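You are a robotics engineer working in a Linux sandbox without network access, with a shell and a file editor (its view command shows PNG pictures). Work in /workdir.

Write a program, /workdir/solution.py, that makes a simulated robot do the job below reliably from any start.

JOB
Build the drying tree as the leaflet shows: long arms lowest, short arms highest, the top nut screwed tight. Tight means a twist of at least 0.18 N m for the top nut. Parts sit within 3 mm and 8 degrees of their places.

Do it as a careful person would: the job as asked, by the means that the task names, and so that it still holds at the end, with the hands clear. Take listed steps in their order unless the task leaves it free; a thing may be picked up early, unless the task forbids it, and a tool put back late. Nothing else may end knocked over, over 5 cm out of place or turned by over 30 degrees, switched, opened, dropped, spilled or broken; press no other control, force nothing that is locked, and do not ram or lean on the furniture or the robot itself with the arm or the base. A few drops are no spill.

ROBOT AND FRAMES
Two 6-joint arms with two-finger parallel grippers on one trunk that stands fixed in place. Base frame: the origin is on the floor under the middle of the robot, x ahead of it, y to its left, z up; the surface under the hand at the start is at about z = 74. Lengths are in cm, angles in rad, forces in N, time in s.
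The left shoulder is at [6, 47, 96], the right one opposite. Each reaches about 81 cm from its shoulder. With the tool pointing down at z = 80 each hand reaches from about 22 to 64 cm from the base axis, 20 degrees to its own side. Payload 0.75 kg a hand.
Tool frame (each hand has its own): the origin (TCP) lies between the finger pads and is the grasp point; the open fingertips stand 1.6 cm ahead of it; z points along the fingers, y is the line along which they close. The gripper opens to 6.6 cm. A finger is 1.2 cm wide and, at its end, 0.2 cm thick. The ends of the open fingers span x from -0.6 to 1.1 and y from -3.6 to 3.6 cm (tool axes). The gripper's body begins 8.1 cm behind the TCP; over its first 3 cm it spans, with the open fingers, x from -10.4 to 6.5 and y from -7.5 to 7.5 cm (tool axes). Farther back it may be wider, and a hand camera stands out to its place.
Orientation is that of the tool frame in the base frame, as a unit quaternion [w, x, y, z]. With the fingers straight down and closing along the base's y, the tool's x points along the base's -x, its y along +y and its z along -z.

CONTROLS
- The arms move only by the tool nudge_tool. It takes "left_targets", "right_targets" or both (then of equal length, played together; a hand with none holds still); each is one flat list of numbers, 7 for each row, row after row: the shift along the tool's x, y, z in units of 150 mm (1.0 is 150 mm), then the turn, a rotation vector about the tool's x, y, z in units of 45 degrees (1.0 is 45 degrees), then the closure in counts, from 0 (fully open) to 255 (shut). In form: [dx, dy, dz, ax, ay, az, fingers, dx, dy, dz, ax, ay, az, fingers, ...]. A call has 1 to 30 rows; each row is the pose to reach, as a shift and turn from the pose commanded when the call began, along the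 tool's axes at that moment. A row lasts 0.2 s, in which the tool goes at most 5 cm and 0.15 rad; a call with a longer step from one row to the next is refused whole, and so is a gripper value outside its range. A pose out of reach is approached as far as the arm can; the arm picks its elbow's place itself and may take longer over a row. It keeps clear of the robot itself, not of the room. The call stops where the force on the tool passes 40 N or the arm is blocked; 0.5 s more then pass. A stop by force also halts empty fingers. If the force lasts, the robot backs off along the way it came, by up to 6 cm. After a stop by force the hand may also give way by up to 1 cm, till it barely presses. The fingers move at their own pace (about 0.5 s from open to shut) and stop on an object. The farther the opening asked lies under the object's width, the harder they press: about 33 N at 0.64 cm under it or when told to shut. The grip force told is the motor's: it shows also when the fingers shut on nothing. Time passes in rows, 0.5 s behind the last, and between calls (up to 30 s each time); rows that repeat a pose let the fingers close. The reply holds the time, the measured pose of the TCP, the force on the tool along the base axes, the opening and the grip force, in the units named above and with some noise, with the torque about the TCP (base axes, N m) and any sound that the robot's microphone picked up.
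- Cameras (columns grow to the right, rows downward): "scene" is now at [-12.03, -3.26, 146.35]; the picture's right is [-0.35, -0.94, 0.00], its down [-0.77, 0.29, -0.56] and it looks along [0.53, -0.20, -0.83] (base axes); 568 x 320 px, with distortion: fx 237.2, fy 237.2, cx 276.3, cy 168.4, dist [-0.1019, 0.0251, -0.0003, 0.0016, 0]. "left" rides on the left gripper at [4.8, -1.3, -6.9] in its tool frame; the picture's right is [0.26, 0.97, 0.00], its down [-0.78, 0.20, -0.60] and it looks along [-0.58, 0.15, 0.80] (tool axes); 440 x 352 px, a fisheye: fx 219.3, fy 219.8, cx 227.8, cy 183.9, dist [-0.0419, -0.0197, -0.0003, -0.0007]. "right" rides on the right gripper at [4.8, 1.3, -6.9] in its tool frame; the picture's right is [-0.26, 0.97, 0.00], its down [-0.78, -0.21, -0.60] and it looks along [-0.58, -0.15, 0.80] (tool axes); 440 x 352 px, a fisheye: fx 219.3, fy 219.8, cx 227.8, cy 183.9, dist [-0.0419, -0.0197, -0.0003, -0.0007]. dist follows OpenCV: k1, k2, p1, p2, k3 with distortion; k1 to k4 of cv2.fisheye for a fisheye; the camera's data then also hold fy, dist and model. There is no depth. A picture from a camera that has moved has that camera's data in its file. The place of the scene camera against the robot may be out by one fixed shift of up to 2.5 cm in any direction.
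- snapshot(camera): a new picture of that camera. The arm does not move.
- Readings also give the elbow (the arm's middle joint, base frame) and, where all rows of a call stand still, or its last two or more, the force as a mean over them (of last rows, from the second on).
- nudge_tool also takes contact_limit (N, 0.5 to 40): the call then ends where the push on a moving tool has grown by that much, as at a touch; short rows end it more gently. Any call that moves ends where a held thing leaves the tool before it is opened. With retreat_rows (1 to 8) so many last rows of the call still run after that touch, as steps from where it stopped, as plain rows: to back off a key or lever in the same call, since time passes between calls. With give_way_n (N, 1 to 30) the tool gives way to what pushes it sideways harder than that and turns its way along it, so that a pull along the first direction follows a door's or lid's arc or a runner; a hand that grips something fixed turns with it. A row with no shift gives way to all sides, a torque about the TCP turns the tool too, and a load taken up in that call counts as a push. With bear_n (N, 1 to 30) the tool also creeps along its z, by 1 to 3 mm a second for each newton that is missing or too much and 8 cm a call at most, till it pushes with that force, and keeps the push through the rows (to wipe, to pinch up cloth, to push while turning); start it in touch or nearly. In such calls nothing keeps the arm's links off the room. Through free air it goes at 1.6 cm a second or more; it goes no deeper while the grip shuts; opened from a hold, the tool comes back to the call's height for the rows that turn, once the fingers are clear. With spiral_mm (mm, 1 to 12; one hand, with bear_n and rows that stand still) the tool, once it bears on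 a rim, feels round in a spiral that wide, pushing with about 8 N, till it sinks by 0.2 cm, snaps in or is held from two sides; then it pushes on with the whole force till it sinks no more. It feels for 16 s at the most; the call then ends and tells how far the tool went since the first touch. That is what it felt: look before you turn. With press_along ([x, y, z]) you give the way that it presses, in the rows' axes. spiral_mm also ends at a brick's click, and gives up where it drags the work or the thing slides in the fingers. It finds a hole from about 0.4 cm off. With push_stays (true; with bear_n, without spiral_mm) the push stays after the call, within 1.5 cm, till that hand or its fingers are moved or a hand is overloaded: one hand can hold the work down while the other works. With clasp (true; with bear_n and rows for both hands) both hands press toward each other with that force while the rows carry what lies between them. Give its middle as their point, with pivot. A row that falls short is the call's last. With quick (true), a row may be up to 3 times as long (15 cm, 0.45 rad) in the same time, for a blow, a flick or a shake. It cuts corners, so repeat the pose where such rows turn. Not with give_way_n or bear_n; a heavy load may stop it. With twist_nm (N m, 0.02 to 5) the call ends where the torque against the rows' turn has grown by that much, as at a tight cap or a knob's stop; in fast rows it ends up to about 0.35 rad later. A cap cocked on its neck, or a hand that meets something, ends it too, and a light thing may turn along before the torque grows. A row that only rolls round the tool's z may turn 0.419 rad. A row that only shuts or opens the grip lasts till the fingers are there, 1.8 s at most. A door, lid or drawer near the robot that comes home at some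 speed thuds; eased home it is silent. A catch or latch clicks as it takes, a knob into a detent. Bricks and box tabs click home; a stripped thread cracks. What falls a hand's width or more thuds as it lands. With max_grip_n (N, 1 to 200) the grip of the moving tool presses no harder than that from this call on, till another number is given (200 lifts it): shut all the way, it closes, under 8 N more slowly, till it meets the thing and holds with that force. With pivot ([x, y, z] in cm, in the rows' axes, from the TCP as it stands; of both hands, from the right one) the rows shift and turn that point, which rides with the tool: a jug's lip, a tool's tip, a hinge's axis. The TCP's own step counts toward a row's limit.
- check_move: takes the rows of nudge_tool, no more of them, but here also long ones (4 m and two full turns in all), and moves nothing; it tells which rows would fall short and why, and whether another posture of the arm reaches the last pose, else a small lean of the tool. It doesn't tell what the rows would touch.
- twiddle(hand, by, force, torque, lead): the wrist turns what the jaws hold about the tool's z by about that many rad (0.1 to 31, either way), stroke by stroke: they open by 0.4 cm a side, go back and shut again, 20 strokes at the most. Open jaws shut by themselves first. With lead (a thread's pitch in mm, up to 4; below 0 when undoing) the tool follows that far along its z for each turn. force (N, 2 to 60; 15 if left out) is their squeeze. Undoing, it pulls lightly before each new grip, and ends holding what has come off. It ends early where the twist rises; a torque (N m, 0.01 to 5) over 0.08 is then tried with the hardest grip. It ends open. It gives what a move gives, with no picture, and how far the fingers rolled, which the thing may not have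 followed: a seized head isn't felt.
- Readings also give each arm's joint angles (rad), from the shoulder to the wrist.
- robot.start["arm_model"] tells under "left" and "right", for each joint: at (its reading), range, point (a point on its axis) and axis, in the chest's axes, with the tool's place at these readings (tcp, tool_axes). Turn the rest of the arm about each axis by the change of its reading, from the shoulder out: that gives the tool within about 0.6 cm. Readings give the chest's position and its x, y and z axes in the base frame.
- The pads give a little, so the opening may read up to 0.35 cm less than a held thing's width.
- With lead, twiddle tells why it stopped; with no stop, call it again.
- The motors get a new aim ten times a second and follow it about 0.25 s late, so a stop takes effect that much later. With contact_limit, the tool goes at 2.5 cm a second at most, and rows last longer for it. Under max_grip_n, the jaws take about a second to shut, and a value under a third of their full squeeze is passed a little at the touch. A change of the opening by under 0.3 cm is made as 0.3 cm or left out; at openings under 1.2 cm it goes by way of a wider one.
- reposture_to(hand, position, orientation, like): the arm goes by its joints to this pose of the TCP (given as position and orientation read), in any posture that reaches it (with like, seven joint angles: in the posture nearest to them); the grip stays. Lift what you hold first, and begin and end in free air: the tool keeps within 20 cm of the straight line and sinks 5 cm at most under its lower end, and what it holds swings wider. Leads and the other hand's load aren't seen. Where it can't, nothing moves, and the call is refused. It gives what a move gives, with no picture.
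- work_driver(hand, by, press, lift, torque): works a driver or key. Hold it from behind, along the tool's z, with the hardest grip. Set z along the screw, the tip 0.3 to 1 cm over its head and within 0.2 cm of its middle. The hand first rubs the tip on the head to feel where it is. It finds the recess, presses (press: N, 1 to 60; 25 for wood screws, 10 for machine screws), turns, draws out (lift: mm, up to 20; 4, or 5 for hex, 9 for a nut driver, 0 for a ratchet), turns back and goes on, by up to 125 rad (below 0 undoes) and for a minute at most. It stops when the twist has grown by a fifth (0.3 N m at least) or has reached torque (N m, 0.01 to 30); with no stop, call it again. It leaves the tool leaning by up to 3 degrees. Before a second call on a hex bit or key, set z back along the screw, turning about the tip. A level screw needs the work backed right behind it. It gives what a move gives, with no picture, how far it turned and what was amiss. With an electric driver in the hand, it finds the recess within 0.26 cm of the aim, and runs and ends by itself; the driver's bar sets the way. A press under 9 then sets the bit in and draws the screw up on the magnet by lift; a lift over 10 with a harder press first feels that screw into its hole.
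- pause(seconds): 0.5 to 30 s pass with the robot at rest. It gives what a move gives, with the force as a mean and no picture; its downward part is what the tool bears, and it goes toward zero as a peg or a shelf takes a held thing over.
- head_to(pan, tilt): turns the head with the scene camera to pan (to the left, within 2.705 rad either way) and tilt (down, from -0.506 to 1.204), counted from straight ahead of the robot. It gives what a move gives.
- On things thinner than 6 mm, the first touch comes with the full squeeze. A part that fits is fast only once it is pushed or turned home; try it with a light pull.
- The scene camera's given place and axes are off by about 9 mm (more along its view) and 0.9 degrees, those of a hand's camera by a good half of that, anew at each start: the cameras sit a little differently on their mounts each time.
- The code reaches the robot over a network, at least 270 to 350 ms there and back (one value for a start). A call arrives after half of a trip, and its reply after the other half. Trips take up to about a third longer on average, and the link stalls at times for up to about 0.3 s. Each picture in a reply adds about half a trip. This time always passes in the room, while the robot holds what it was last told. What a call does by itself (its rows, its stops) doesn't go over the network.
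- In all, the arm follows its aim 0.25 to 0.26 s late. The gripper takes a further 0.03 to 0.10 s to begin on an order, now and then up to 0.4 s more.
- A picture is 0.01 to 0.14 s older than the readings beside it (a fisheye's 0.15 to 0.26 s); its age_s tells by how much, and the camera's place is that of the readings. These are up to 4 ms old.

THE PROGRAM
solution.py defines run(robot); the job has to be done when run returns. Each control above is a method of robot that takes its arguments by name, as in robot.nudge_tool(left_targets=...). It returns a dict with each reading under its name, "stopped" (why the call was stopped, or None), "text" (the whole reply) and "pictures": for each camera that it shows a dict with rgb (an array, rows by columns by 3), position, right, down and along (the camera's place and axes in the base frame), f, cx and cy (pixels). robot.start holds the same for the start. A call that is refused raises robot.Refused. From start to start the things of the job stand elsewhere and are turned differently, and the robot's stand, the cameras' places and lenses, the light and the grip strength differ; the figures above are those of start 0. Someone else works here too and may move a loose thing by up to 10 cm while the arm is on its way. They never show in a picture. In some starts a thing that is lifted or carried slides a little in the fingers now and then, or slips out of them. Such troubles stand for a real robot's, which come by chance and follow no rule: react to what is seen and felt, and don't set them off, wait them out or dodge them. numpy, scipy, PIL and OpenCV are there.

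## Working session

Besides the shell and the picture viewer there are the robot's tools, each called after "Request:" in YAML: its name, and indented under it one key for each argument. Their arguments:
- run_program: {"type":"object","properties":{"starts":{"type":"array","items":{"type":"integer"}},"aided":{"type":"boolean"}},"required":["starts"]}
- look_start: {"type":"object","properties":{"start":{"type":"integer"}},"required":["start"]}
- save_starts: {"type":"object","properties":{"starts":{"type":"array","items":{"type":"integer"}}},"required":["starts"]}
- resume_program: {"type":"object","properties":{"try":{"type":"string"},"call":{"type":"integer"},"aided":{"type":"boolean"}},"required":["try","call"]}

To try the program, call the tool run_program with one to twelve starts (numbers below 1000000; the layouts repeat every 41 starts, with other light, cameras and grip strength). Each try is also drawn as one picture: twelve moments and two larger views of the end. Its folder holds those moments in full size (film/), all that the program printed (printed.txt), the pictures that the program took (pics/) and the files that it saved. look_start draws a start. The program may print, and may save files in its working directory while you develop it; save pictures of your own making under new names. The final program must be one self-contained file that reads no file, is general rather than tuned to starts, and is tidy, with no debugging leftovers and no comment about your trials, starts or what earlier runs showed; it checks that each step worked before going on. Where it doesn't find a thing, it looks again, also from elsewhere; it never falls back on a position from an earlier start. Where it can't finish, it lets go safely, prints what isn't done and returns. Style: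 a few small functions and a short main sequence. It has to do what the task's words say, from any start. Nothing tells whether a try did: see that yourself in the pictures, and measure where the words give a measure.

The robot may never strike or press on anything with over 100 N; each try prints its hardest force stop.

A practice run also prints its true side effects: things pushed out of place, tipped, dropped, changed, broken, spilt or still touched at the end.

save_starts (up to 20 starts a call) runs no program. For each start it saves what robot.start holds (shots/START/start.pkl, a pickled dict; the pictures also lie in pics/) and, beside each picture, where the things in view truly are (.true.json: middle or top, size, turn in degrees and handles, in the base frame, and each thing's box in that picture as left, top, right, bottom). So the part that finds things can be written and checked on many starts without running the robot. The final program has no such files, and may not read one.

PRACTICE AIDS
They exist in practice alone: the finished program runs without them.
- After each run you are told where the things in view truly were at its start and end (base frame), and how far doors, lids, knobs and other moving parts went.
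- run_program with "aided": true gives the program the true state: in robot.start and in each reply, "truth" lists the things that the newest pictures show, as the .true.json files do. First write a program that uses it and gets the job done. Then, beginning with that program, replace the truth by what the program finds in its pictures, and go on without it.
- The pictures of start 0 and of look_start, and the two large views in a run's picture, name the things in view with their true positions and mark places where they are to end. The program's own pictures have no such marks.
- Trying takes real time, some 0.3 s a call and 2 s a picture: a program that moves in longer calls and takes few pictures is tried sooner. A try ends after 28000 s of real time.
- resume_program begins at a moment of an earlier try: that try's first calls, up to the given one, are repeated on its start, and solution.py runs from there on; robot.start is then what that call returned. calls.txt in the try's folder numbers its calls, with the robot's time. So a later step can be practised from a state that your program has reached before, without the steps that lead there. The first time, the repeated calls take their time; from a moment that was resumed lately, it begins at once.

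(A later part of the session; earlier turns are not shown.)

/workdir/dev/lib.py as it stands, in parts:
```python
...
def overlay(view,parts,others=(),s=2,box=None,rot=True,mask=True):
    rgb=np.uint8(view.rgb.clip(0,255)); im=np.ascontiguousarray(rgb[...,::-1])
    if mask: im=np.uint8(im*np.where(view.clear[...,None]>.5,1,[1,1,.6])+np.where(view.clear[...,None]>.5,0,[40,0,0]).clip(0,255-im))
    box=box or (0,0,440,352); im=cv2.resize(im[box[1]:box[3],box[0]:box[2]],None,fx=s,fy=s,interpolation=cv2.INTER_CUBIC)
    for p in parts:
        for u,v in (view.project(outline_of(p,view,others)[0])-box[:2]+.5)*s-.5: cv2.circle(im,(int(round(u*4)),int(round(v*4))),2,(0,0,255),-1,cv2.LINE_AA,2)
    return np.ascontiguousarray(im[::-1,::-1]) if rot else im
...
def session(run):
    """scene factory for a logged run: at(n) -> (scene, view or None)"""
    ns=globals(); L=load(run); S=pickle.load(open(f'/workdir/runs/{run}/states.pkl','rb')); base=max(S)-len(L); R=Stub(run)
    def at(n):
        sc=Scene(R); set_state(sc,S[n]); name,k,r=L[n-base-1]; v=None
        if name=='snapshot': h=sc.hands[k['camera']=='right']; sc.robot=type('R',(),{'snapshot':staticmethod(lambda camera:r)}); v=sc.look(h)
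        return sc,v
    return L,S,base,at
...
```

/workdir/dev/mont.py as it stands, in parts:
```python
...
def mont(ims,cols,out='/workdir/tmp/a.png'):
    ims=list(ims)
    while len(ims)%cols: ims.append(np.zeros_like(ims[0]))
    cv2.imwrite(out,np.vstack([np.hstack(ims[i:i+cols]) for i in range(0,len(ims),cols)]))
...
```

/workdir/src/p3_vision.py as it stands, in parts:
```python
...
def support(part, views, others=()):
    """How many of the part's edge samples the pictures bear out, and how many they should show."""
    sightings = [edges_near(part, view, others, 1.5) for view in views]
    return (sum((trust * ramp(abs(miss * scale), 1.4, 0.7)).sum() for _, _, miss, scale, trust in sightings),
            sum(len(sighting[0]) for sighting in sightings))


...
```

```bash
cd /workdir && cut -c1-260 runs/032_start3/trace.txt | grep -v "near " | head -150
```

```text
[90|201s|67c] surveyed, missing {}
[90|201s|67c] 1 foot
[90|201s|77c]   site [33.05 -9.18 -0.23] from [51.73  0.06  0.09]
[90|201s|77c]   take hub@28,-9 right tilt 0 w5.9 fit at [-0.   0.   1.2]
[98|246s|77c]     taken pad off [0.05 0.06 0.03] turn [-0.  -0.1  0. ] w 5.77
[100|248s|77c]       hold True pad [-0.01  0.04  0.  ] turn [ 0.5 -0.1  0.1] w 5.77
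[104|262s|83c]       hold True pad [-0.01 -0.01 -0.01] turn [ 0.5 -0.2  0.3] w 5.77
[109|272s|83c]   put hub@41,-49
[109|272s|83c]   take hub@44,-14 right tilt 0 w5.9 fit at [0.  0.  1.2]
[119|294s|83c]     taken pad off [ 0.07  0.13 -0.05] turn [0.6 0.1 0.1] w 5.81
[121|296s|83c]       hold True pad [-0.07 -0.09 -0.  ] turn [-0.   0.2 -0.4] w 5.81
[125|311s|88c]       hold True pad [ 0.02  0.   -0.02] turn [ 0.1 -0.   0. ] w 5.81
[130|320s|88c]   put hub@57,-46
[132|326s|89c]   take long arm@24,6(up 0.1) left tilt 6 w1.2 - at [ 3.  -0.2  0.6]
[140|341s|89c]     taken pad off [ 0.01 -0.    0.19] turn [ 0.3 -0.1  0.2] w 1.07
[142|343s|89c]       hold True pad [-0.04 -0.06 -0.23] turn [ 0.2 -2.   0.5] w 1.07
[147|362s|93c]       hold True pad [-0.06 -0.15 -0.03] turn [ 0.4 -0.2 -0.4] w 1.07
[152|371s|93c]   put long arm@43,50(up 0.0)
[152|371s|94c]   take long arm@31,6(up -0.0) left tilt 3 w1.2 - at [3.  0.2 0.6]
[164|400s|94c]     taken pad off [0.04 0.08 0.1 ] turn [ 0.4 -0.2 -0.3] w 1.07
[166|402s|94c]       hold True pad [-0.15 -0.13 -0.08] turn [-1.9  0.7 -0.1] w 1.07
[173|427s|98c]       hold True pad [-0.08 -0.08  0.02] turn [-0.9 -1.7  0.4] w 1.07
[181|441s|98c]   put long arm@57,50(up 0.0)
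[181|441s|98c]   take foot@52,0 left tilt 22 w2.6 fit at [0.  0.  2.2]
[192|465s|98c]     taken pad off [0.01 0.05 0.03] turn [ 0.3 -0.8  0.3] w 2.52
[202|482s|99c]   dragged to [45.73 -3.16  0.2 ] goal [45.51 -3.02 -0.02]
[202|482s|99c]   take foot@46,-3 left tilt 23 w2.6 fit at [-0.   0.   2.2]
[213|510s|100c]     taken pad off [-0.04 -0.03  0.01] turn [-0.3  0.9 -0.1] w 2.55
[223|527s|101c]   dragged to [39.69 -6.37  0.15] goal [39.39 -6.17 -0.01]
[226|538s|101c]   take foot@40,-6 right tilt 0 w2.6 fit at [-0.  -0.   2.2]
[235|555s|101c]     taken pad off [ 0.03 -0.05 -0.01] turn [-0.3 -0.7  0.2] w 2.55
[245|572s|102c]   dragged to [33.08 -9.23 -0.08] goal [33.05 -9.18 -0.23]
[245|572s|102c] 2 dish
[247|583s|105c]   take dish@52,26 left tilt 22 w3.6 fit at [0.  0.  1.3]
[256|600s|105c]     taken pad off [0.04 0.01 0.12] turn [ 0.3 -0.9  0.3] w 3.48
[262|616s|105c]       hold True pad [-0.06 -0.01 -0.  ] turn [-0.6  0.2 -0.2] w 3.48
[266|621s|105c] TROUBLE Lost: the foot is not where it was seen  <build add_part line_up>
[267|621s|106c]       hold True pad [-0.01 -0.    0.  ] turn [ 0.  -0.1  0.1] w 3.48
[271|637s|113c]       hold True pad [-0.01 -0.    0.  ] turn [ 0.1 -0.   0.1] w 3.48
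[276|647s|113c]   put dish@46,10
[304|720s|115c]   looked again, missing {}
[304|720s|118c]   take dish@46,10 left tilt 22 w3.6 fit at [-0.   0.   1.3]
[313|742s|118c]     taken pad off [-0.03  0.19  0.11] turn [ 0.2 -1.5  0. ] w 3.44
[319|760s|119c]       hold True pad [ 0.12 -0.22  0.01] turn [-0.6  0.1 -0.3] w 3.44
[323|765s|119c] TROUBLE Lost: the foot is not where it was seen  <build add_part line_up>
[324|765s|119c]       hold True pad [-0.   -0.02 -0.  ] turn [ 0.2 -0.1  0.1] w 3.44
[330|793s|129c]       hold True pad [-0.   -0.01  0.  ] turn [ 0.1 -0.   0.1] w 3.44
[335|803s|129c]   put dish@49,7
[366|885s|131c]   looked again, missing {}
[366|885s|134c]   take dish@49,7 right tilt 34 w3.6 fit at [ 0.  -0.   1.3]
[378|911s|134c]     taken pad off [ 0.06 -0.15  0.18] turn [-0.1 -2.   0.8] w 3.44
[383|921s|134c]       hold True pad [-0.06  0.16  0.04] turn [0.1 0.4 0.2] w 3.44
[387|926s|135c] TROUBLE Lost: the foot is not where it was seen  <build add_part line_up>
[388|926s|135c]       hold True pad [-0.02  0.01 -0.  ] turn [-0.2 -0.  -0.1] w 3.44
[392|944s|144c]       hold True pad [0.   0.01 0.  ] turn [-0.1 -0.2 -0.1] w 3.44
[397|954s|144c]   put dish@53,-0
[427|1030s|146c]   looked again, missing {}
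[427|1030s|148c]   take dish@53,-0 right tilt 34 w3.6 fit at [-0.  -0.   1.3]
[438|1053s|148c]     taken pad off [-0.06 -0.    0.19] turn [0.2 1.3 0.3] w 3.4
[443|1062s|148c]       hold True pad [ 0.05 -0.06 -0.07] turn [ 0.1 -0.4 -0.1] w 3.4
[447|1067s|148c] TROUBLE Lost: the foot is not where it was seen  <build add_part line_up>
[448|1067s|148c]       hold True pad [ 0. -0.  0.] turn [-0. -0.  0.] w 3.4
[452|1084s|155c]       hold True pad [-0. -0.  0.] turn [-0.1  0.1 -0.1] w 3.4
[459|1098s|155c]   put dish@51,2
[490|1178s|157c]   looked again, missing {}
[490|1178s|159c]   take dish@51,2 left tilt 22 w3.6 fit at [-0.  -0.   1.3]
[498|1196s|159c]     taken pad off [-0.29 -0.05  0.1 ] turn [0.1 2.  0.2] w 3.48
[503|1205s|159c]       hold SLID True pad [ 0.35  0.08 -0.05] turn [-0.1 -0.3  0.2] w 3.48
[507|1210s|159c] TROUBLE Lost: the foot is not where it was seen  <build add_part line_up>
[508|1210s|159c]       hold True pad [ 0.  0. -0.] turn [ 0.  0. -0.] w 3.48
[512|1224s|165c]       hold True pad [0. 0. 0.] turn [-0.  -0.  -0.1] w 3.48
[518|1235s|165c]   put dish@49,6
[549|1316s|167c]   looked again, missing {}
[549|1316s|169c]   take dish@49,6 left tilt 22 w3.6 fit at [-0.   0.   1.3]
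[558|1339s|169c]     taken pad off [-0.16  0.01  0.13] turn [-0.2 -1.6  0.1] w 3.48
[565|1358s|169c]       hold True pad [ 0.25 -0.03 -0.01] turn [-0.3  0.2 -0.2] w 3.48
[569|1363s|170c] TROUBLE Lost: the foot is not where it was seen  <build add_part line_up>
[570|1363s|170c]       hold True pad [0. 0. 0.] turn [ 0.  -0.1 -0. ] w 3.48
[575|1386s|177c]       hold True pad [ 0.03 -0.    0.  ] turn [0.2 0.1 0.1] w 3.44
[580|1396s|177c]   put dish@51,9
[611|1480s|178c]   looked again, missing {}
[611|1480s|181c]   take dish@51,9 left tilt 23 w3.6 fit at [0.  0.  1.3]
[619|1497s|181c]     taken pad off [-0.04  0.13  0.14] turn [-0.1 -1.3 -0.2] w 3.4
[624|1506s|181c]       hold True pad [ 0.01 -0.22 -0.03] turn [0.  0.4 0.1] w 3.4
[628|1512s|181c]       hold True pad [0.01 0.   0.  ] turn [-0.1  0.2  0.1] w 3.4
[629|1514s|181c]   lined up left tilt 23 room 0.33
[629|1514s|181c]     base moved [-0.02 -0.34  0.06] [-0.3  0.   0. ] tilt [0.2 0.4]
[654|1567s|181c]     thread False pecks 12 [[0.1, -0.02, -0.13], [0.08, -0.02, -0.22], [0.08, 0.06, -0.26], [0.13, 0.06, -0.3], [-0.05, 0.12, -0.39], [0.05, -0.08, -0.37], [0.14, 0.1, -0.4], [-0.07, -0.03, -0.41], [0.21, -0.12, -0.4], [-0.09, 0.3, -0.39], [-0.
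[658|1572s|182c]       hold SLID True pad [-0.    0.02  0.59] turn [0.3 0.4 0.2] w 3.4
[663|1578s|182c]       hold True pad [ 0.01 -0.    0.  ] turn [-0.1 -0.   0.1] w 3.4
[664|1581s|182c]   lined up left tilt 24 room 0.38
[664|1581s|182c]     base moved [-0.06  0.15  0.17] [-0.   0.1  0.1] tilt [0.3 0.5]
[667|1588s|182c]     thread True pecks 1 [[0.24, -0.19, -1.02], [0.34, -0.34, -1.87]]
[670|1594s|182c]     thread True pecks 1 [[0.1, -0.08, -0.98], [0.09, -0.09, -1.62]]
[671|1596s|182c]     slid [ 0.09 -0.06 -0.02] [ 0.1 -0.3  0. ] F [ 3.27 -3.98  4.81]
[675|1601s|182c]     height left 0.01 share 0.73
[675|1601s|182c] 3 post
[678|1612s|183c]   take post@49,-24 right tilt 0 w1.2 fit at [0.  0.  8.9]
[687|1628s|183c]     taken pad off [-0.15  0.09 -0.09] turn [ 0.4 -1.   0.2] w 1.07
[692|1638s|183c]       hold True pad [ 0.04 -0.07 -0.09] turn [ 0.1  0.6 -0.1] w 1.07
[696|1643s|184c]       hold True pad [-0.04  0.01  0.12] turn [0.  0.  0.3] w 1.07
[697|1646s|184c]   lined up right tilt 1 room 0.78
[697|1646s|184c]     base moved [-0.13  0.35 -0.17] [0.9 0.1 0.9] tilt [ 0.3 -0.5]
[700|1652s|184c]     thread True pecks 1 [[0.08, -0.09, -0.76], [0.1, -0.14, -1.3]]
[705|1662s|184c]     slid [0.17 0.07 0.01] [ 0.2 -0.2 -0.1] F [-0.1 -0.4 13.9]
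[709|1668s|184c]     height left 0.03 share 0.81
[709|1668s|184c] 4 hub
[709|1668s|185c]   take hub@65,-34 right tilt 11 w5.9 fit at [ 0.  -0.   1.2]
[722|1693s|185c]     taken pad off [ 0.02 -0.09 -0.12] turn [ 0.7 -0.5  0.6] w 5.85
[728|1709s|185c]       hold True pad [-0.06  0.06  0.02] turn [-0.7 -0.2 -0.4] w 5.85
[732|1714s|185c]       hold True pad [0. 0. 0.] turn [-0.2 -0.1 -0.1] w 5.85
[733|1717s|185c]   lined up right tilt 13 room 0.73
[733|1717s|185c]     base moved [ 0.44  0.03 -0.01] [-0.  -1.1 -0.6] tilt [-0.4  0.4]
[736|1724s|185c]     thread True pecks 1 [[0.0, -0.02, -0.47], [0.07, -0.03, -0.8]]
[748|1746s|185c]     slid [-0.1   0.06  0.05] [0.3 0.  0.1] F [-3.18 -5.84  0.58]
[752|1751s|186c]     height left 0.03 share 0.78
[752|1751s|186c] 5 long arm
[752|1751s|186c]   take long arm@32,-23 right tilt 4 w1.2 fit at [0.5 0.  0.8]
[762|1770s|186c]     taken pad off [0.05 0.1  0.01] turn [-0.6 -0.1  0.1] w 1.07
[768|1782s|186c]       hold True pad [-0.06 -0.14 -0.31] turn [ 1.1  0.5 -0.1] w 1.07
[772|1788s|187c]       hold True pad [ 0.01 -0.    0.02] turn [ 1.4 -0.1 -0. ] w 1.07
[773|1790s|187c]   lined up right tilt 3 room 0.84
[773|1790s|187c]     base moved [-0.23 -0.    0.07] [0.8 1.5 0.2] tilt [-0.  -1.2]
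[776|1797s|187c]     thread True pecks 1 [[0.01, -0.08, -0.89], [0.02, -0.07, -1.31]]
[779|1804s|187c]     slid [0.04 0.17 0.45] [ 0.3 -0.2 -0.1] F [ 1.2  1.4 11.7]
[783|1810s|187c]     height left 0.23 share 0.85
[783|1810s|187c]   take long arm@40,-17 right tilt 6 w1.2 fit at [0.5 0.  0.8]
[791|1822s|187c]     taken pad off [-0.09 -0.02  0.06] turn [-0.4  0.1 -0.1] w 1.07
[794|1829s|187c]     slid [0.02 0.08 0.4 ] [-0.1 -0.1 -0.3] F [1.  0.4 8.5]
[798|1836s|188c]     height left 0.08 share 0.79
[798|1836s|188c] 6 long arm
[798|1836s|188c]   take long arm@32,-26 right tilt 2 w1.2 fit at [0.5 0.  0.8]
[808|1853s|188c]     taken pad off [ 0.04 -0.02  0.05] turn [-0.5 -0.1 -0. ] w 1.07
[813|1861s|188c]       hold True pad [-0.04 -0.05 -0.23] turn [1.6 1.1 0.2] w 1.07
[817|1866s|189c]       hold True pad [ 0.04 -0.01 -0.1 ] turn [ 1.3  0.3 -0. ] w 1.07
[818|1869s|189c]   lined up right tilt 5 room 0.71
[818|1869s|189c]     base moved [ 0.24 -0.12  0.05] [-0.8  1.9 -0.3] tilt [ 1.9 -2.1]
[821|1875s|189c]     thread True pecks 1 [[-0.12, 0.01, -0.67], [-0.14, 0.08, -1.11]]
[824|1882s|189c]     slid [0.13 0.14 0.58] [-0.1 -0.3  0.5] F [ 1.9  3.  11.1]
[828|1888s|189c]     height left 0.39 share 0.84
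[828|1888s|189c]   take long arm@41,-2 right tilt 4 w1.2 fit at [0.5 0.  0.8]
[836|1901s|189c]     taken pad off [ 0.04 -0.08 -0.04] turn [-0.7 -1.  -0.1] w 1.07
[840|1910s|189c]     slid [0.19 0.18 0.5 ] [ 0.1 -0.4 -0. ] F [ 1.3  4.4 12.2]
[844|1915s|189c]     height left 0.42 share 0.86
[844|1915s|189c]   take long arm@41,-2 right tilt 4 w1.2 fit at [0.5 0.  0.8]
[852|1927s|189c]     taken pad off [0.01 0.05 0.02] turn [ 0.  -0.6 -0.3] w 1.07
[856|1936s|189c]     slid [0.2  0.06 0.51] [-0.1 -0.3 -0.1] F [ 2.1  3.6 10.1]
[860|1942s|190c]     height left 0.29 share 0.84
[860|1942s|190c]   take long arm@41,-2 right tilt 4 w1.2 fit at [0.5 0.  0.8]
[868|1954s|190c]     taken pad off [ 0.01 -0.06 -0.01] turn [-0.4 -0.8 -0.1] w 1.07
```

```bash
cd /workdir && cut -c1-220 runs/032_start1/trace.txt | grep -v "near \|hold True\|taken pad" | head -150
```

```text
[89|196s|54c] surveyed, missing {}
[89|196s|54c] 1 foot
[89|196s|56c]   site [31.12 -7.87 -0.18] from [41.21 -0.43 -0.22]
[89|196s|57c]   take foot@41,-0 left tilt 11 w2.6 fit at [-0.   0.   2.2]
[107|260s|59c]   dragged to [36.48 -3.94 -0.1 ] goal [36.17 -4.15 -0.2 ]
[110|271s|60c]   take foot@36,-4 right tilt 0 w2.6 fit at [0.  0.  2.2]
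[128|303s|60c]   dragged to [31.05 -7.95 -0.19] goal [31.12 -7.87 -0.18]
[128|303s|60c] 2 dish
[130|314s|63c]   take dish@58,20 left tilt 11 w3.6 fit at [ 0.  -0.   1.3]
[153|365s|64c]   lined up left tilt 12 room 0.24
[153|365s|64c]     base moved [ 0.39 -0.29  0.34] [-0.5  0.2  0.1] tilt [0.5 0.3]
[156|372s|64c]     thread True pecks 1 [[-0.12, 0.25, -0.99], [-0.15, 0.44, -1.65]]
[196|453s|64c]     thread True pecks 10 [[-0.09, 0.02, -0.16], [-0.02, -0.18, -0.1], [-0.04, -0.14, -0.14], [0.05, -0.16, -0.13], [-0.05, -0.02, -0.12], [-0.03, -0.25, -0.11], [0.05, -0.07, -0.1], [-0.18, -0.14, -0.1], [
[197|455s|64c]     slid [-0.24  0.15  0.02] [0.1 0.4 0. ] F [-5.02 10.46  3.71]
[201|461s|64c]     height left -0.08 share 0.84
[201|461s|64c] 3 post
[204|475s|65c]   take post@51,-22 right tilt 0 w1.2 fit at [0.  0.  8.9]
[225|513s|66c]   lined up right tilt 1 room 0.78
[225|513s|66c]     base moved [-0.22  0.17 -0.37] [ 0.4 -0.9  0.5] tilt [-0.4  0. ]
[230|524s|66c]     thread True pecks 2 [[0.17, -0.24, 0.14], [0.05, 0.01, -0.35], [0.02, 0.04, -0.78]]
[236|537s|66c]     slid [ 0.08 -0.14  0.13] [-0.2 -0.3  0. ] F [-2.5 -5.5  7.1]
[240|542s|67c]     height left -0.01 share 0.76
[240|542s|67c] 4 hub
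[240|542s|68c]   take hub@49,-34 right tilt 0 w5.9 fit at [-0.  -0.   1.2]
[261|585s|68c]   lined up right tilt 1 room 0.79
[261|585s|68c]     base moved [ 0.17  0.2  -0.01] [ 0.9 -0.4  0.8] tilt [0.6 0.2]
[264|591s|68c]     thread True pecks 1 [[0.0, 0.12, -0.94], [0.13, -0.05, -1.24]]
[272|607s|68c]     slid [ 0.   -0.16  0.08] [-0.  -0.1 -0.6] F [-2.  -5.1  9.1]
[276|612s|69c]     height left -0.10 share 0.80
[276|612s|69c] 5 long arm
[276|612s|69c]   take long arm@33,-26 right tilt 0 w1.2 fit at [0.5 0.  0.8]
[297|655s|70c]   lined up right tilt 2 room 0.71
[297|655s|70c]     base moved [-0.11 -0.1   0.04] [-1.1  0.3 -1.8] tilt [-0.5 -0.1]
[303|668s|71c]     thread True pecks 2 [[-0.1, 0.13, -0.41], [-0.08, 0.04, -0.49], [-0.04, -0.01, -0.69], [0.01, -0.05, -0.87]]
[307|677s|71c]     slid [-0.11 -0.12  0.71] [-0.1 -0.  -0. ] F [-2.5 -4.3  3.3]
[311|683s|71c]     height left 0.44 share 0.85
[311|683s|71c]   take long arm@25,1 right tilt 3 w1.2 fit at [0.5 0.  0.8]
[323|705s|71c]     slid [0.11 0.02 0.6 ] [-0.1 -0.1 -0.1] F [-0.4 -0.2 11.3]
[327|710s|71c]     height left 0.47 share 0.83
[327|710s|71c]   take long arm@25,1 right tilt 4 w1.2 fit at [0.5 0.  0.8]
[339|732s|72c]     slid [ 0.17 -0.08  0.56] [-0.1 -0.3  0. ] F [-0.4 -2.9 11.2]
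[343|738s|72c]     height left 0.47 share 0.85
[343|738s|72c]   take long arm@25,1 right tilt 4 w1.2 fit at [0.5 0.  0.8]
[351|750s|72c] TROUBLE Trouble: the long arm does not go home  <build add_part push_home>
[364|779s|77c]   put long arm@54,-9
[424|907s|90c]   looked again, missing {}
[424|907s|92c]   take long arm@54,-8 right tilt 6 w1.2 fit at [0.5 0.  0.8]
[444|957s|93c]   lined up right tilt 12 room 0.33
[444|957s|93c]     base moved [ 0.2  -0.05  0.06] [ 0.1 -0.4  0.4] tilt [-0.2 -0.4]
[447|964s|93c]     thread True pecks 1 [[0.01, 0.05, -0.71], [-0.04, 0.06, -1.03]]
[451|974s|93c]     slid [-0.11 -0.03  0.42] [-0.   0.4 -0.2] F [-1.5 -2.2 11.6]
[455|979s|94c]     height left 0.23 share 0.90
[455|979s|94c]   take long arm@22,-14 right tilt 6 w1.2 fit at [0.5 0.  0.8]
[468|1002s|94c]     slid [-0.19  0.12  0.81] [-0.1  0.1  0.3] F [-0.2  0.3  9.1]
[472|1008s|94c]     height left 0.80 share 0.85
[472|1008s|94c]   take long arm@22,-14 right tilt 7 w1.2 fit at [0.5 0.  0.8]
[484|1028s|94c] TROUBLE Lost: the long arm was missed by the jaws  <build add_part push_home take>
[582|1285s|109c]   looked again, missing {'long arm': 1}
[582|1285s|110c]   take long arm@36,-19(up -0.0) right tilt 0 w1.2 - at [14.8  0.3  0.6]
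[599|1336s|111c]   take long arm@41,15(up 0.9) left tilt 36 w1.2 fit at [0.5 0.  0.9]
[615|1374s|112c]   handover True (283 grips)
[616|1374s|112c]       hold SLID True pad [-0.32  0.18  0.52] turn [-0.8 -1.2 -0.4] w 1.1
[618|1382s|112c]   take long arm@49,-5(up 0.2) right tilt 21 w1.2 - at [ 3.  -0.3  0.6]
[636|1422s|113c]   handover True (283 grips)
[639|1432s|113c]   take long arm@44,-7(up 0.9) left tilt 19 w1.2 fit at [0.5 0.  0.9]
[653|1460s|114c]   handover True (283 grips)
[654|1460s|114c]       hold SLID True pad [-0.3   0.04  0.35] turn [-0.8  0.7  0. ] w 1.1
[656|1470s|114c]   take long arm@45,-9(up 0.3) right tilt 22 w1.2 - at [ 3.  -0.3  0.6]
[671|1503s|114c]   handover True (283 grips)
[676|1519s|115c]   take long arm@54,-7 left tilt 32 w1.2 fit at [0.5 0.  0.9]
[689|1546s|116c]   handover True (283 grips)
[693|1560s|116c]   take long arm@39,-1(up 0.1) right tilt 10 w1.2 - at [ 3.  -0.3  0.6]
[711|1599s|117c]   handover True (283 grips)
[713|1606s|117c]   take long arm@58,4 left tilt 19 w1.2 fit at [0.5 0.  0.9]
[727|1635s|118c]   handover True (283 grips)
[728|1635s|118c]       hold SLID True pad [-0.12 -0.04  0.33] turn [-0.1 -3.1  0.5] w 1.1
[731|1648s|118c]   take long arm@46,-9(up 0.1) right tilt 8 w1.2 - at [ 3.  -0.3  0.6]
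[746|1683s|119c]   handover True (283 grips)
[749|1690s|119c]   take long arm@58,-0 left tilt 25 w1.2 fit at [0.5 0.  0.9]
[765|1724s|119c]   handover True (283 grips)
[765|1724s|119c] TROUBLE Trouble: the long arm cannot be taken so that it can be fitted  <build add_part fetch>
[773|1739s|123c]   put long arm@51,-5
[833|1870s|134c]   looked again, missing {'long arm': 1}
[833|1870s|135c]   take long arm@51,-5 left tilt 17 w1.2 fit at [0.5 0.  0.9]
[847|1903s|136c]       hold SLID True pad [-0.4   0.08  0.38] turn [-1.2  1.3  0.2] w 1.1
[852|1911s|136c]   lined up left tilt 20 room 0.39
[852|1911s|136c]     base moved [-0.15  0.06  0.32] [-2.3 -0.6  0. ] tilt [-1.8 -2.2]
[878|1968s|136c]     thread False pecks 12 [[-0.08, 0.01, -0.25], [-0.07, 0.07, -0.34], [-0.07, -0.03, -0.35], [0.11, 0.04, -0.46], [-0.08, 0.09, -0.45], [0.07, -0.06, 0.04], [-0.11, 0.1, -0.29], [-0.13, 0.23, -0.43], [0
[891|1999s|137c]   lined up left tilt 19 room 0.41
[891|1999s|137c]     base moved [ 0.07 -0.01 -0.04] [ 0.1 -0.9 -0.1] tilt [-1.2 -2.9]
[916|2054s|137c]     thread False pecks 12 [[0.14, 0.03, 0.0], [-0.01, -0.0, 0.12], [0.08, -0.0, 0.22], [-0.03, -0.02, 0.18], [0.06, 0.05, 0.22], [0.06, -0.2, 0.23], [0.13, 0.07, 0.21], [-0.23, -0.07, 0.25], [0.26, -0.23
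[926|2069s|138c]   lined up left tilt 18 room 0.35
[926|2069s|138c]     base moved [-0.02  0.01 -0.01] [-0.3  1.   0.2] tilt [-2.  -2.3]
[954|2128s|138c]     thread True pecks 11 [[0.28, -0.08, -0.1], [0.27, -0.03, -0.15], [0.17, -0.03, -0.19], [0.29, -0.04, -0.24], [0.12, 0.09, -0.29], [0.2, 0.0, -0.37], [0.27, 0.14, -0.43], [0.2, 0.1, -0.61], [0.73, 0.2
[954|2128s|138c]     slid [ 0.47  0.18 -0.73] [ 1.   6.2 -0.7] F [-1.5  4.  13.4]
[956|2132s|138c] TROUBLE Trouble: the left hand cannot reach so far  <build add_part push_home let_go glide>
[1017|2270s|149c]   looked again, missing {'long arm': 2}
[1017|2270s|150c]   take long arm@33,-30 right tilt 12 w1.2 fit at [0.5 0.  0.8]
[1032|2308s|151c]   take long arm@29,-6(up 0.3) left tilt 18 w1.2 - at [ 5.5 -0.3  0.6]
[1048|2343s|151c]   handover True (283 grips)
[1049|2343s|152c]       hold SLID True pad [-0.4  -0.14  0.1 ] turn [-1.4  3.5 -2.4] w 1.1
[1052|2359s|152c]   take long arm@37,9 right tilt 18 w1.2 - at [11.5  0.   0.8]
[1071|2404s|153c]   handover True (279 grips)
[1076|2420s|153c]   take long arm@51,-10 left tilt 22 w1.2 fit at [0.5 0.  0.9]
[1091|2451s|154c]   handover True (283 grips)
[1099|2463s|154c] TROUBLE Lost: the hub is not where it was seen  <build add_part line_up>
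[1104|2477s|158c]       hold False pad [0. 0. 0.] turn [0. 0. 0.] w 1.1
[1112|2494s|158c]   put long arm@48,-5
[1204|2724s|177c]   looked again, missing {'long arm': 2}
[1204|2724s|178c]   take long arm@45,2(up 0.1) left tilt 3 w1.2 - at [ 5.5 -0.2  0.6]
[1217|2763s|178c] TROUBLE Lost: the long arm was missed by the jaws  <build add_part fetch lift take_from_table take>
[1303|2973s|200c]   looked again, missing {'long arm': 2}
[1303|2973s|201c]   take long arm@45,1(up 0.0) left tilt 23 w1.2 - at [11.5 -0.2  0.6]
[1316|3011s|201c] GIVING UP at the long arm has slipped from the left hand
```

```bash
cd /workdir && cut -c1-220 runs/032_start5/trace.txt | grep -v "near \|hold True\|taken pad" | head -150
```

```text
[91|202s|57c] surveyed, missing {}
[91|202s|57c] 1 foot
[91|202s|62c]   site [31.12 -7.87  1.39] from [38.54 -7.29  1.26]
[91|202s|63c]   take foot@39,-7 right tilt 0 w2.6 fit at [ 0.  -0.   2.2]
[109|265s|63c]   dragged to [31.44 -7.69  1.38] goal [31.12 -7.87  1.39]
[109|265s|63c] 2 dish
[111|276s|66c]   take dish@52,14 left tilt 11 w3.6 fit at [ 0.  -0.   1.3]
[128|311s|67c]       hold SLID True pad [-0.6   0.11 -0.27] turn [-1.7 -7.1 -0.6] w 3.49
[132|317s|68c] TROUBLE Lost: the foot is not where it was seen  <build add_part line_up>
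[144|354s|76c]   put dish@48,45
[173|429s|79c]   looked again, missing {}
[173|429s|82c]   take dish@48,45 left tilt 11 w3.6 fit at [0.  0.  1.3]
[192|470s|83c]   lined up left tilt 11 room 0.30
[192|470s|83c]     base moved [-0.4  -0.08 -0.03] [-0.   0.3  0.1] tilt [ 0.2 -0.1]
[207|502s|83c]     thread True pecks 7 [[0.04, 0.08, -0.12], [0.02, 0.12, -0.35], [0.01, 0.06, -0.35], [0.13, 0.06, -0.42], [-0.09, 0.23, -0.53], [0.01, -0.14, -0.46], [0.17, 0.33, -0.66], [0.21, 0.35, -0.77]]
[210|509s|83c]     thread True pecks 1 [[0.09, 0.09, -0.52], [0.08, 0.08, -0.96]]
[212|512s|83c]     slid [ 0.11  0.04 -0.03] [ 0.  -0.1 -0.1] F [-1.    2.93  2.59]
[216|518s|84c]     height left 0.06 share 0.73
[216|518s|84c] 3 post
[219|529s|84c]   take post@49,-29 right tilt 0 w1.2 fit at [0.  0.  8.9]
[236|561s|85c]       hold SLID True pad [-0.35 -0.12  0.34] turn [-0.   5.1 -0.2] w 1.11
[240|567s|86c]       hold SLID True pad [ 0.58 -0.02 -0.81] turn [ -0.  -24.6   0.1] w 1.11
[241|571s|86c]   lined up right tilt 21 room 0.45
[241|571s|86c]     base moved [0.3  0.01 0.02] [-0.9 -0.5  0.8] tilt [-0.7 -0.4]
[244|577s|86c]     thread True pecks 1 [[0.04, 0.05, -0.67], [-0.11, -0.05, -1.09]]
[250|588s|86c]     slid [-0.53 -0.18 -0.16] [-0.4  0.1 -0.5] F [0.2 1.9 1.4]
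[254|594s|87c] TROUBLE Lost: the post has not stayed on the tree  <build add_part push_home height_left>
[341|797s|118c]   looked again, missing {}
[341|797s|120c]   take post@61,-19 right tilt 11 w1.2 fit at [ 0.  -0.   8.9]
[363|862s|121c]   lined up right tilt 13 room 0.61
[363|862s|121c]     base moved [-0.32  0.15  0.03] [1.  0.1 0.8] tilt [ 0.3 -0.5]
[371|880s|122c]     thread True pecks 3 [[-0.07, -0.07, -0.31], [-0.12, -0.11, -0.46], [-0.33, -0.09, -0.06], [-0.02, -0.04, -0.46], [-0.06, -0.12, -0.73]]
[378|894s|122c]     slid [-0.33 -0.18  0.03] [-0.1  0.6  0.1] F [-0.61  0.15  2.47]
[382|899s|122c]     height left 0.04 share 0.73
[382|899s|122c] 4 hub
[382|899s|123c]   take hub@57,-8 right tilt 22 w5.9 fit at [0.  0.  1.2]
[404|944s|124c]   lined up right tilt 23 room 0.60
[404|944s|124c]     base moved [-0.19 -0.14  0.19] [-0.3  0.  -2. ] tilt [ 0.4 -0.7]
[410|957s|124c]     thread True pecks 2 [[0.12, -0.11, -0.42], [0.12, -0.04, -0.61], [0.09, -0.13, -0.82], [0.13, -0.15, -1.0]]
[423|981s|124c]     slid [-0.02  0.06 -0.05] [-0.2  0.9 -0.7] F [1.6 0.2 0.2]
[427|986s|124c]     height left -0.04 share 0.82
[427|986s|124c] 5 long arm
[427|986s|124c]   take long arm@32,-24 right tilt 1 w1.2 fit at [0.5 0.  0.8]
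[438|1009s|125c] TROUBLE Lost: the long arm has slipped from the right hand  <build add_part fetch lift glide shift play>
[470|1100s|129c]   looked again, missing {}
[470|1100s|129c]   take top post@45,-24 right tilt 0 w1.2 fit at [0.  0.  8.7]
[490|1146s|139c]   put top post@52,-21
[490|1146s|139c]   take long arm@32,-24 right tilt 1 w1.2 fit at [0.5 0.  0.8]
[512|1187s|140c]   lined up right tilt 1 room 0.70
[512|1187s|140c]     base moved [ 0.08 -0.12 -0.13] [-0.1 -0.7 -0.7] tilt [ 0.1 -0.1]
[515|1193s|140c]     thread True pecks 1 [[-0.1, 0.1, -0.38], [-0.14, 0.11, -0.64]]
[519|1202s|140c]     slid [0.11 0.07 0.43] [ 0.1 -0.3  0.3] F [-1.8 -1.   6.6]
[523|1208s|140c]     height left 0.33 share 0.85
[523|1208s|140c]   take long arm@41,-2 right tilt 5 w1.2 fit at [0.5 0.  0.8]
[537|1233s|141c]     slid [0.19 0.05 0.32] [ 0.3 -0.3  0.1] F [-1.9 -1.7  5.7]
[541|1239s|141c]     height left 0.36 share 0.85
[541|1239s|141c]   take long arm@41,-2 right tilt 4 w1.2 fit at [0.5 0.  0.8]
[555|1263s|141c]     slid [0.16 0.15 0.39] [ 0.3 -0.6  0.2] F [-0.4  1.1 11.1]
[559|1269s|141c]     height left 0.37 share 0.84
[559|1269s|141c]   take long arm@41,-2 right tilt 4 w1.2 fit at [0.5 0.  0.8]
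[567|1281s|141c] TROUBLE Trouble: the long arm does not go home  <build add_part push_home>
[580|1307s|145c]   put long arm@53,-5
[643|1443s|155c]   looked again, missing {}
[643|1443s|157c]   take long arm@31,-28 right tilt 1 w1.2 fit at [0.5 0.  0.8]
[655|1473s|158c]   take long arm@33,25(up 0.4) left tilt 23 w1.2 - at [ 5.5 -0.2  0.6]
[668|1502s|158c]   handover True (283 grips)
[669|1502s|158c]       hold SLID True pad [ 0.24 -0.73 -0.16] turn [ 2.6 -5.3  0.9] w 1.11
[671|1509s|159c]   take long arm@46,-6 right tilt 16 w1.2 fit at [0.5 0.  0.8]
[689|1547s|159c]   handover True (283 grips)
[691|1553s|159c]   take long arm@41,19(up 0.3) left tilt 21 w1.2 - at [ 5.5 -0.2  0.6]
[707|1588s|160c]   handover True (283 grips)
[710|1596s|160c]   take long arm@28,-1 right tilt 15 w1.2 fit at [0.5 0.  0.8]
[728|1636s|161c]   handover True (283 grips)
[729|1640s|161c] TROUBLE Lost: the long arm has slipped from the right hand  <build add_part line_up travel follow play>
[760|1729s|164c]   looked again, missing {}
[760|1729s|165c]   take long arm@53,-5 right tilt 6 w1.2 fit at [0.5 0.  0.8]
[779|1769s|166c]   lined up right tilt 13 room 0.28
[779|1769s|166c]     base moved [-0.1   0.07 -0.03] [ 0.8 -0.1  0.4] tilt [-0.6 -0.4]
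[782|1776s|166c]     thread True pecks 1 [[-0.06, 0.02, -0.62], [-0.07, -0.01, -1.05]]
[786|1785s|166c]     slid [-0.08 -0.08  0.39] [-0.1  0.2 -0.2] F [-2.2 -3.2 11.6]
[790|1790s|166c]     height left 0.34 share 0.85
[790|1790s|166c]   take long arm@22,-14 right tilt 8 w1.2 fit at [0.5 0.  0.8]
[802|1812s|166c]     slid [-0.17 -0.11  0.58] [-0.3  0.3 -0.1] F [-1.7 -1.7  8.7]
[806|1818s|166c]     height left 0.36 share 0.85
[806|1818s|166c]   take long arm@22,-14 right tilt 8 w1.2 fit at [0.5 0.  0.8]
[819|1841s|166c]     slid [ 0.01 -0.    0.45] [-0.4  0.2  0. ] F [ 1.   1.  10.3]
[823|1846s|167c]     height left 0.37 share 0.84
[823|1846s|167c]   take long arm@22,-14 right tilt 8 w1.2 fit at [0.5 0.  0.8]
[832|1860s|167c] TROUBLE Trouble: the long arm does not go home  <build add_part push_home>
[835|1869s|170c] GIVING UP at the long arm has slipped from the right hand
```

```bash
cd /workdir && cat dev/lib.py dev/mont.py dev/sub.py dev/t0.py; ls runs/032_start3 runs/032_start3/pics | head -30; sed -n 255,270p runs/032_start3/calls.txt
```

```text
import glob,pickle,sys,time
sys.path.insert(0,'/workdir/dev')
from mont import load,mont,crop
for _f in sorted(glob.glob('/workdir/src/p[1-9]*.py')): exec(compile(open(_f).read(),_f,'exec'))
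np.set_printoptions(suppress=True,linewidth=200,precision=2)
class Stub:
    def __init__(s,run): s.start=pickle.load(open(f'/workdir/runs/{run}/start.pkl','rb'))
def overlay(view,parts,others=(),s=2,box=None,rot=True,mask=True):
    rgb=np.uint8(view.rgb.clip(0,255)); im=np.ascontiguousarray(rgb[...,::-1])
    if mask: im=np.uint8(im*np.where(view.clear[...,None]>.5,1,[1,1,.6])+np.where(view.clear[...,None]>.5,0,[40,0,0]).clip(0,255-im))
    box=box or (0,0,440,352); im=cv2.resize(im[box[1]:box[3],box[0]:box[2]],None,fx=s,fy=s,interpolation=cv2.INTER_CUBIC)
    for p in parts:
        for u,v in (view.project(outline_of(p,view,others)[0])-box[:2]+.5)*s-.5: cv2.circle(im,(int(round(u*4)),int(round(v*4))),2,(0,0,255),-1,cv2.LINE_AA,2)
    return np.ascontiguousarray(im[::-1,::-1]) if rot else im
NAMES={'drying tree foot':'foot','drip dish':'dish','threaded top post':'top post','top nut':'nut'}
def truth_of(L):
    T={}
    for n,k,r in L:
        for t in r.get('truth',[]): T[(t['name'],tuple(t['centre']))]=t
    return list(T.values())
def survey_views(run):
    L=load(run); R=Stub(run); hands=[Hand(R,s) for s in ('left','right')]
    pics=[(hands[k['camera']=='right'],r['pictures'][k['camera']]) for n,k,r in L if n=='snapshot' and k['camera']!='scene']
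    for h in hands:
        vs=[View(p,h) for g,p in pics if g is h]; h.white,h.vivid=palette(vs); h.mount=true_mount(vs)
    return L,hands,[View(p,h) for h,p in pics]
def truth_parts(L,kinds=('foot','dish','hub','post','top post','nut')):
    out=[]
    for t in truth_of(L):
        k=NAMES.get(t['name'],t['name'])
        if k in kinds: out.append(Part(k,pose([*t['centre'][:2],TABLE],(0,0,np.radians(t['yaw'])))))
    return out
def topmap(parts,share=None,s=2):
    im=np.zeros((190*s,391*s,3),np.uint8) if share is None else cv2.resize(np.uint8(np.clip(share,0,1)*255),None,fx=s,fy=s,interpolation=cv2.INTER_NEAREST)
    for p in parts:
        for x,y in ((carry(p.T,p.shape.points[::2])[:,:2]-CORNER)/CELL+.5)*s:
            if 0<=x<190*s and 0<=y<391*s: im[int(x),int(y)]=(255,255,255)
    return np.ascontiguousarray(im[::-1,::-1])
def compare(P,L):
    out=[]
    for t in truth_of(L):
        k=NAMES.get(t['name'],t['name']); c=[p for p in P if p.kind==k]
        if k not in SHAPES: continue
        if not c: out.append(f'MISSING {k}'); continue
        p=min(c,key=lambda p:length(p.middle-t['centre'])); d=p.middle-t['centre']; tilt=np.degrees(np.arccos(np.clip(p.T[2,2],-1,1)))
        yaw=(np.degrees(np.arctan2(p.T[1,0],p.T[0,0]))-t['yaw']-45*('post' in k)); per=360/max(p.shape.turns,1); yaw=(yaw+per/2)%per-per/2 if p.shape.turns else 0
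        if length(d[:2])>1.8 or abs(d[2])>.35 or abs(tilt-t['tilt'])>8 or abs(yaw)>7: out.append(f"BAD {k} {t['centre']} d={d} tilt {tilt:.0f}/{t['tilt']} yaw {yaw:.0f}")
    return out
def session(run):
    """scene factory for a logged run: at(n) -> (scene, view or None)"""
    ns=globals(); L=load(run); S=pickle.load(open(f'/workdir/runs/{run}/states.pkl','rb')); base=max(S)-len(L); R=Stub(run)
    def at(n):
        sc=Scene(R); set_state(sc,S[n]); name,k,r=L[n-base-1]; v=None
        if name=='snapshot': h=sc.hands[k['camera']=='right']; sc.robot=type('R',(),{'snapshot':staticmethod(lambda camera:r)}); v=sc.look(h)
        return sc,v
    return L,S,base,at
exec(open('/workdir/dev/t0.py').read())
_s=open('/workdir/dev/logbot.py').read(); exec(_s[:_s.index('_look = Scene.look')])
def surveyed(run):
    L,hands,views=survey_views(run); S=pickle.load(open(f'/workdir/runs/{run}/states.pkl','rb')); st=S[max(S)]
    for h,d in zip(hands,st['hands']): h.offset=d['offset']
    for v in views: v.place()
    return L,hands,views,[Part(*p) for p in st['parts']]
import sys,pickle,cv2,numpy as np
class Pic(dict):
    def __getitem__(s,k):
        return np.ascontiguousarray(cv2.imread(s.file)[...,::-1]) if k=='rgb' else dict.__getitem__(s,k)
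def load(run):
    L=pickle.load(open(f'/workdir/runs/{run}/log.pkl','rb'))
    import glob,os
    files=sorted((f for f in glob.glob(f'/workdir/runs/{run}/pics/*.png') if not os.path.basename(f).startswith('000')),key=lambda f:int(os.path.basename(f).split('_')[0]))
    for (n,k,r),f in zip([l for l in L if l[0]=='snapshot'],files):
        for c,p in r['pictures'].items():
            if p['rgb'] is None: r['pictures'][c]=Pic(p); r['pictures'][c].file=f
    return L
def mont(ims,cols,out='/workdir/tmp/a.png'):
    ims=list(ims)
    while len(ims)%cols: ims.append(np.zeros_like(ims[0]))
    cv2.imwrite(out,np.vstack([np.hstack(ims[i:i+cols]) for i in range(0,len(ims),cols)]))
def crop(rgb,box,s,label=None,rot=True):
    im=rgb[box[1]:box[3],box[0]:box[2],::-1]
    if rot: im=im[::-1,::-1]
    im=cv2.resize(np.ascontiguousarray(im),None,fx=s,fy=s,interpolation=cv2.INTER_CUBIC)
    if label is not None: cv2.putText(im,str(label),(4,16),0,0.55,(0,0,255),2)
    return im
if __name__=='__main__':
    L=load(sys.argv[1]); idx=[int(x) for x in sys.argv[2].split(',')]; box=[int(x) for x in sys.argv[3].split(',')]
    mont([crop(list(L[i-1][2]['pictures'].values())[0]['rgb'],box,float(sys.argv[4]),i) for i in idx],int(sys.argv[5]))
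def sub(f,a,b):
    f='/workdir/src/'+f if '/' not in f else f
    s=open(f).read(); assert s.count(a)==1,(f,a,s.count(a)); open(f,'w').write(s.replace(a,b))
def between(f,a,b,new):
    f='/workdir/src/'+f if '/' not in f else f
    s=open(f).read(); i=s.index(a); j=s.index(b,i+1) if b else len(s); open(f,'w').write(s[:i]+new+s[j:])

# ---- dev helpers
def info(hand, label):
    r = hand.reply; print(f'[{hand.robot.n}] {label}: tcp', hand.tool[:3, 3], 'F', hand.force, 'w', hand.width, 'lead', hand.lead * 1e3, r['stopped'] or '', [l for l in r['text'].split('\n') if not l.startswith(('left', 'right', 'chest', 'head', 'clock', 'stops so'))])
def show(scene, views, parts, name, centre, half=70, s=3):
    ims = []
    for v in views:
        u, w = np.int32(v.project(centre)).clip([half, half], [440 - half, 352 - half]); box = (u - half, w - half, u + half, w + half)
        im = cv2.resize(np.uint8(v.rgb[box[1]:box[3], box[0]:box[2], ::-1].clip(0, 255)), None, fx=s, fy=s, interpolation=cv2.INTER_CUBIC); im2 = im.copy()
        sets = [(v, p, [o for o in scene.parts if o is not v.hand.held], (0, 0, 255)) for p in parts] + ([(v.inside, Part(v.hand.held.kind, v.hand.hold), [], (255, 0, 0))] if v.hand.held else [])
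        for vv, p, others, col in sets:
            for a, b in (vv.project(outline_of(p, vv, others)[0]) - box[:2] + .5) * s - .5: cv2.circle(im2, (int(round(a * 4)), int(round(b * 4))), 2, col, -1, cv2.LINE_AA, 2)
        ims.append(np.vstack([im[::-1, ::-1], im2[::-1, ::-1]]))
    cv2.imwrite(name + '.png', np.hstack(ims))
def truth(scene, label, hand=None, near=24):
    if hand: scene.look(hand)
    T = [l[2] for l in scene.robot.log if l[0] == 'snapshot'][-1].get('truth', []); c = scene.tree[0].T[:2, 3]
    print(label, [(t['name'], t['centre'], t['yaw'], t['tilt'], t['foot_top_z']) for t in T if t['centre'][2] > 80 and length(np.array(t['centre'][:2]) - c) < near])
runs/032_start3:
calls.txt
film
film.png
log.pkl
pics
printed.txt
solution.py
start.pkl
states.pkl
trace.txt

runs/032_start3/pics:
000_left.json
000_left.png
000_right.json
000_right.png
000_scene.json
000_scene.png
009_left.json
009_left.png
011_left.json
011_left.png
014_left.json
014_left.png
016_left.json
016_left.png
019_left.json
019_left.png
021_left.json
255 598.2 s nudge_tool
256 600.2 s nudge_tool
257 602.1 s nudge_tool
258 604.4 s nudge_tool
259 609.0 s nudge_tool
260 613.7 s nudge_tool
261 615.7 s nudge_tool
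262 616.0 s snapshot
263 618.5 s nudge_tool
264 618.8 s snapshot
265 621.1 s nudge_tool
266 621.4 s snapshot
267 622.0 s snapshot
268 631.9 s nudge_tool
269 634.8 s nudge_tool
270 637.0 s nudge_tool
```

View /workdir/runs/032_start3/film.png

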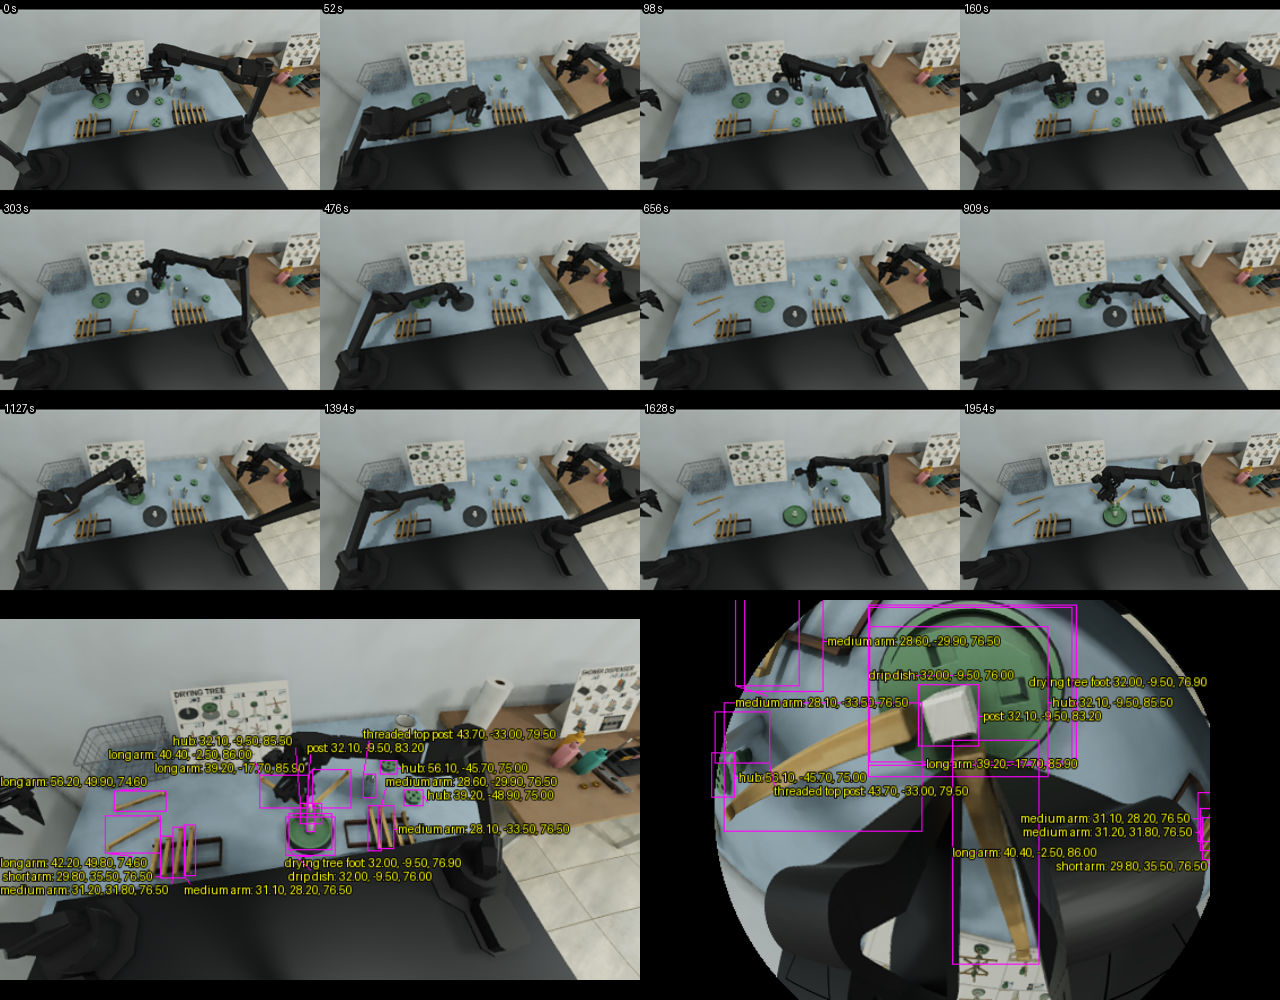

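```bash
cd /workdir && cat > tmp/v1.py <<'E'
exec(open('/workdir/dev/lib.py').read())
ims=[]
for run,ns in (('032_start3',(262,264,266)),('032_start3',(383,385,387)),):
    L,S,base,at=session(run)
    for n in ns:
        sc,v=at(n); h=sc.holder
        foot=sc.tree[0]
        print(n,support(foot,[v]))
        ims.append(overlay(v,[foot],[],s=1.3 if 0 else 1,mask=True))
mont([cv2.resize(i,None,fx=1.4,fy=1.4) for i in ims],3)
E
python3 tmp/v1.py
```

```text
262 (np.float64(0.0), 0)
264 (np.float64(0.0), 0)
266 (np.float64(0.0), 0)
383 (np.float64(0.0), 0)
385 (np.float64(0.0), 0)
387 (np.float64(0.0), 0)
```

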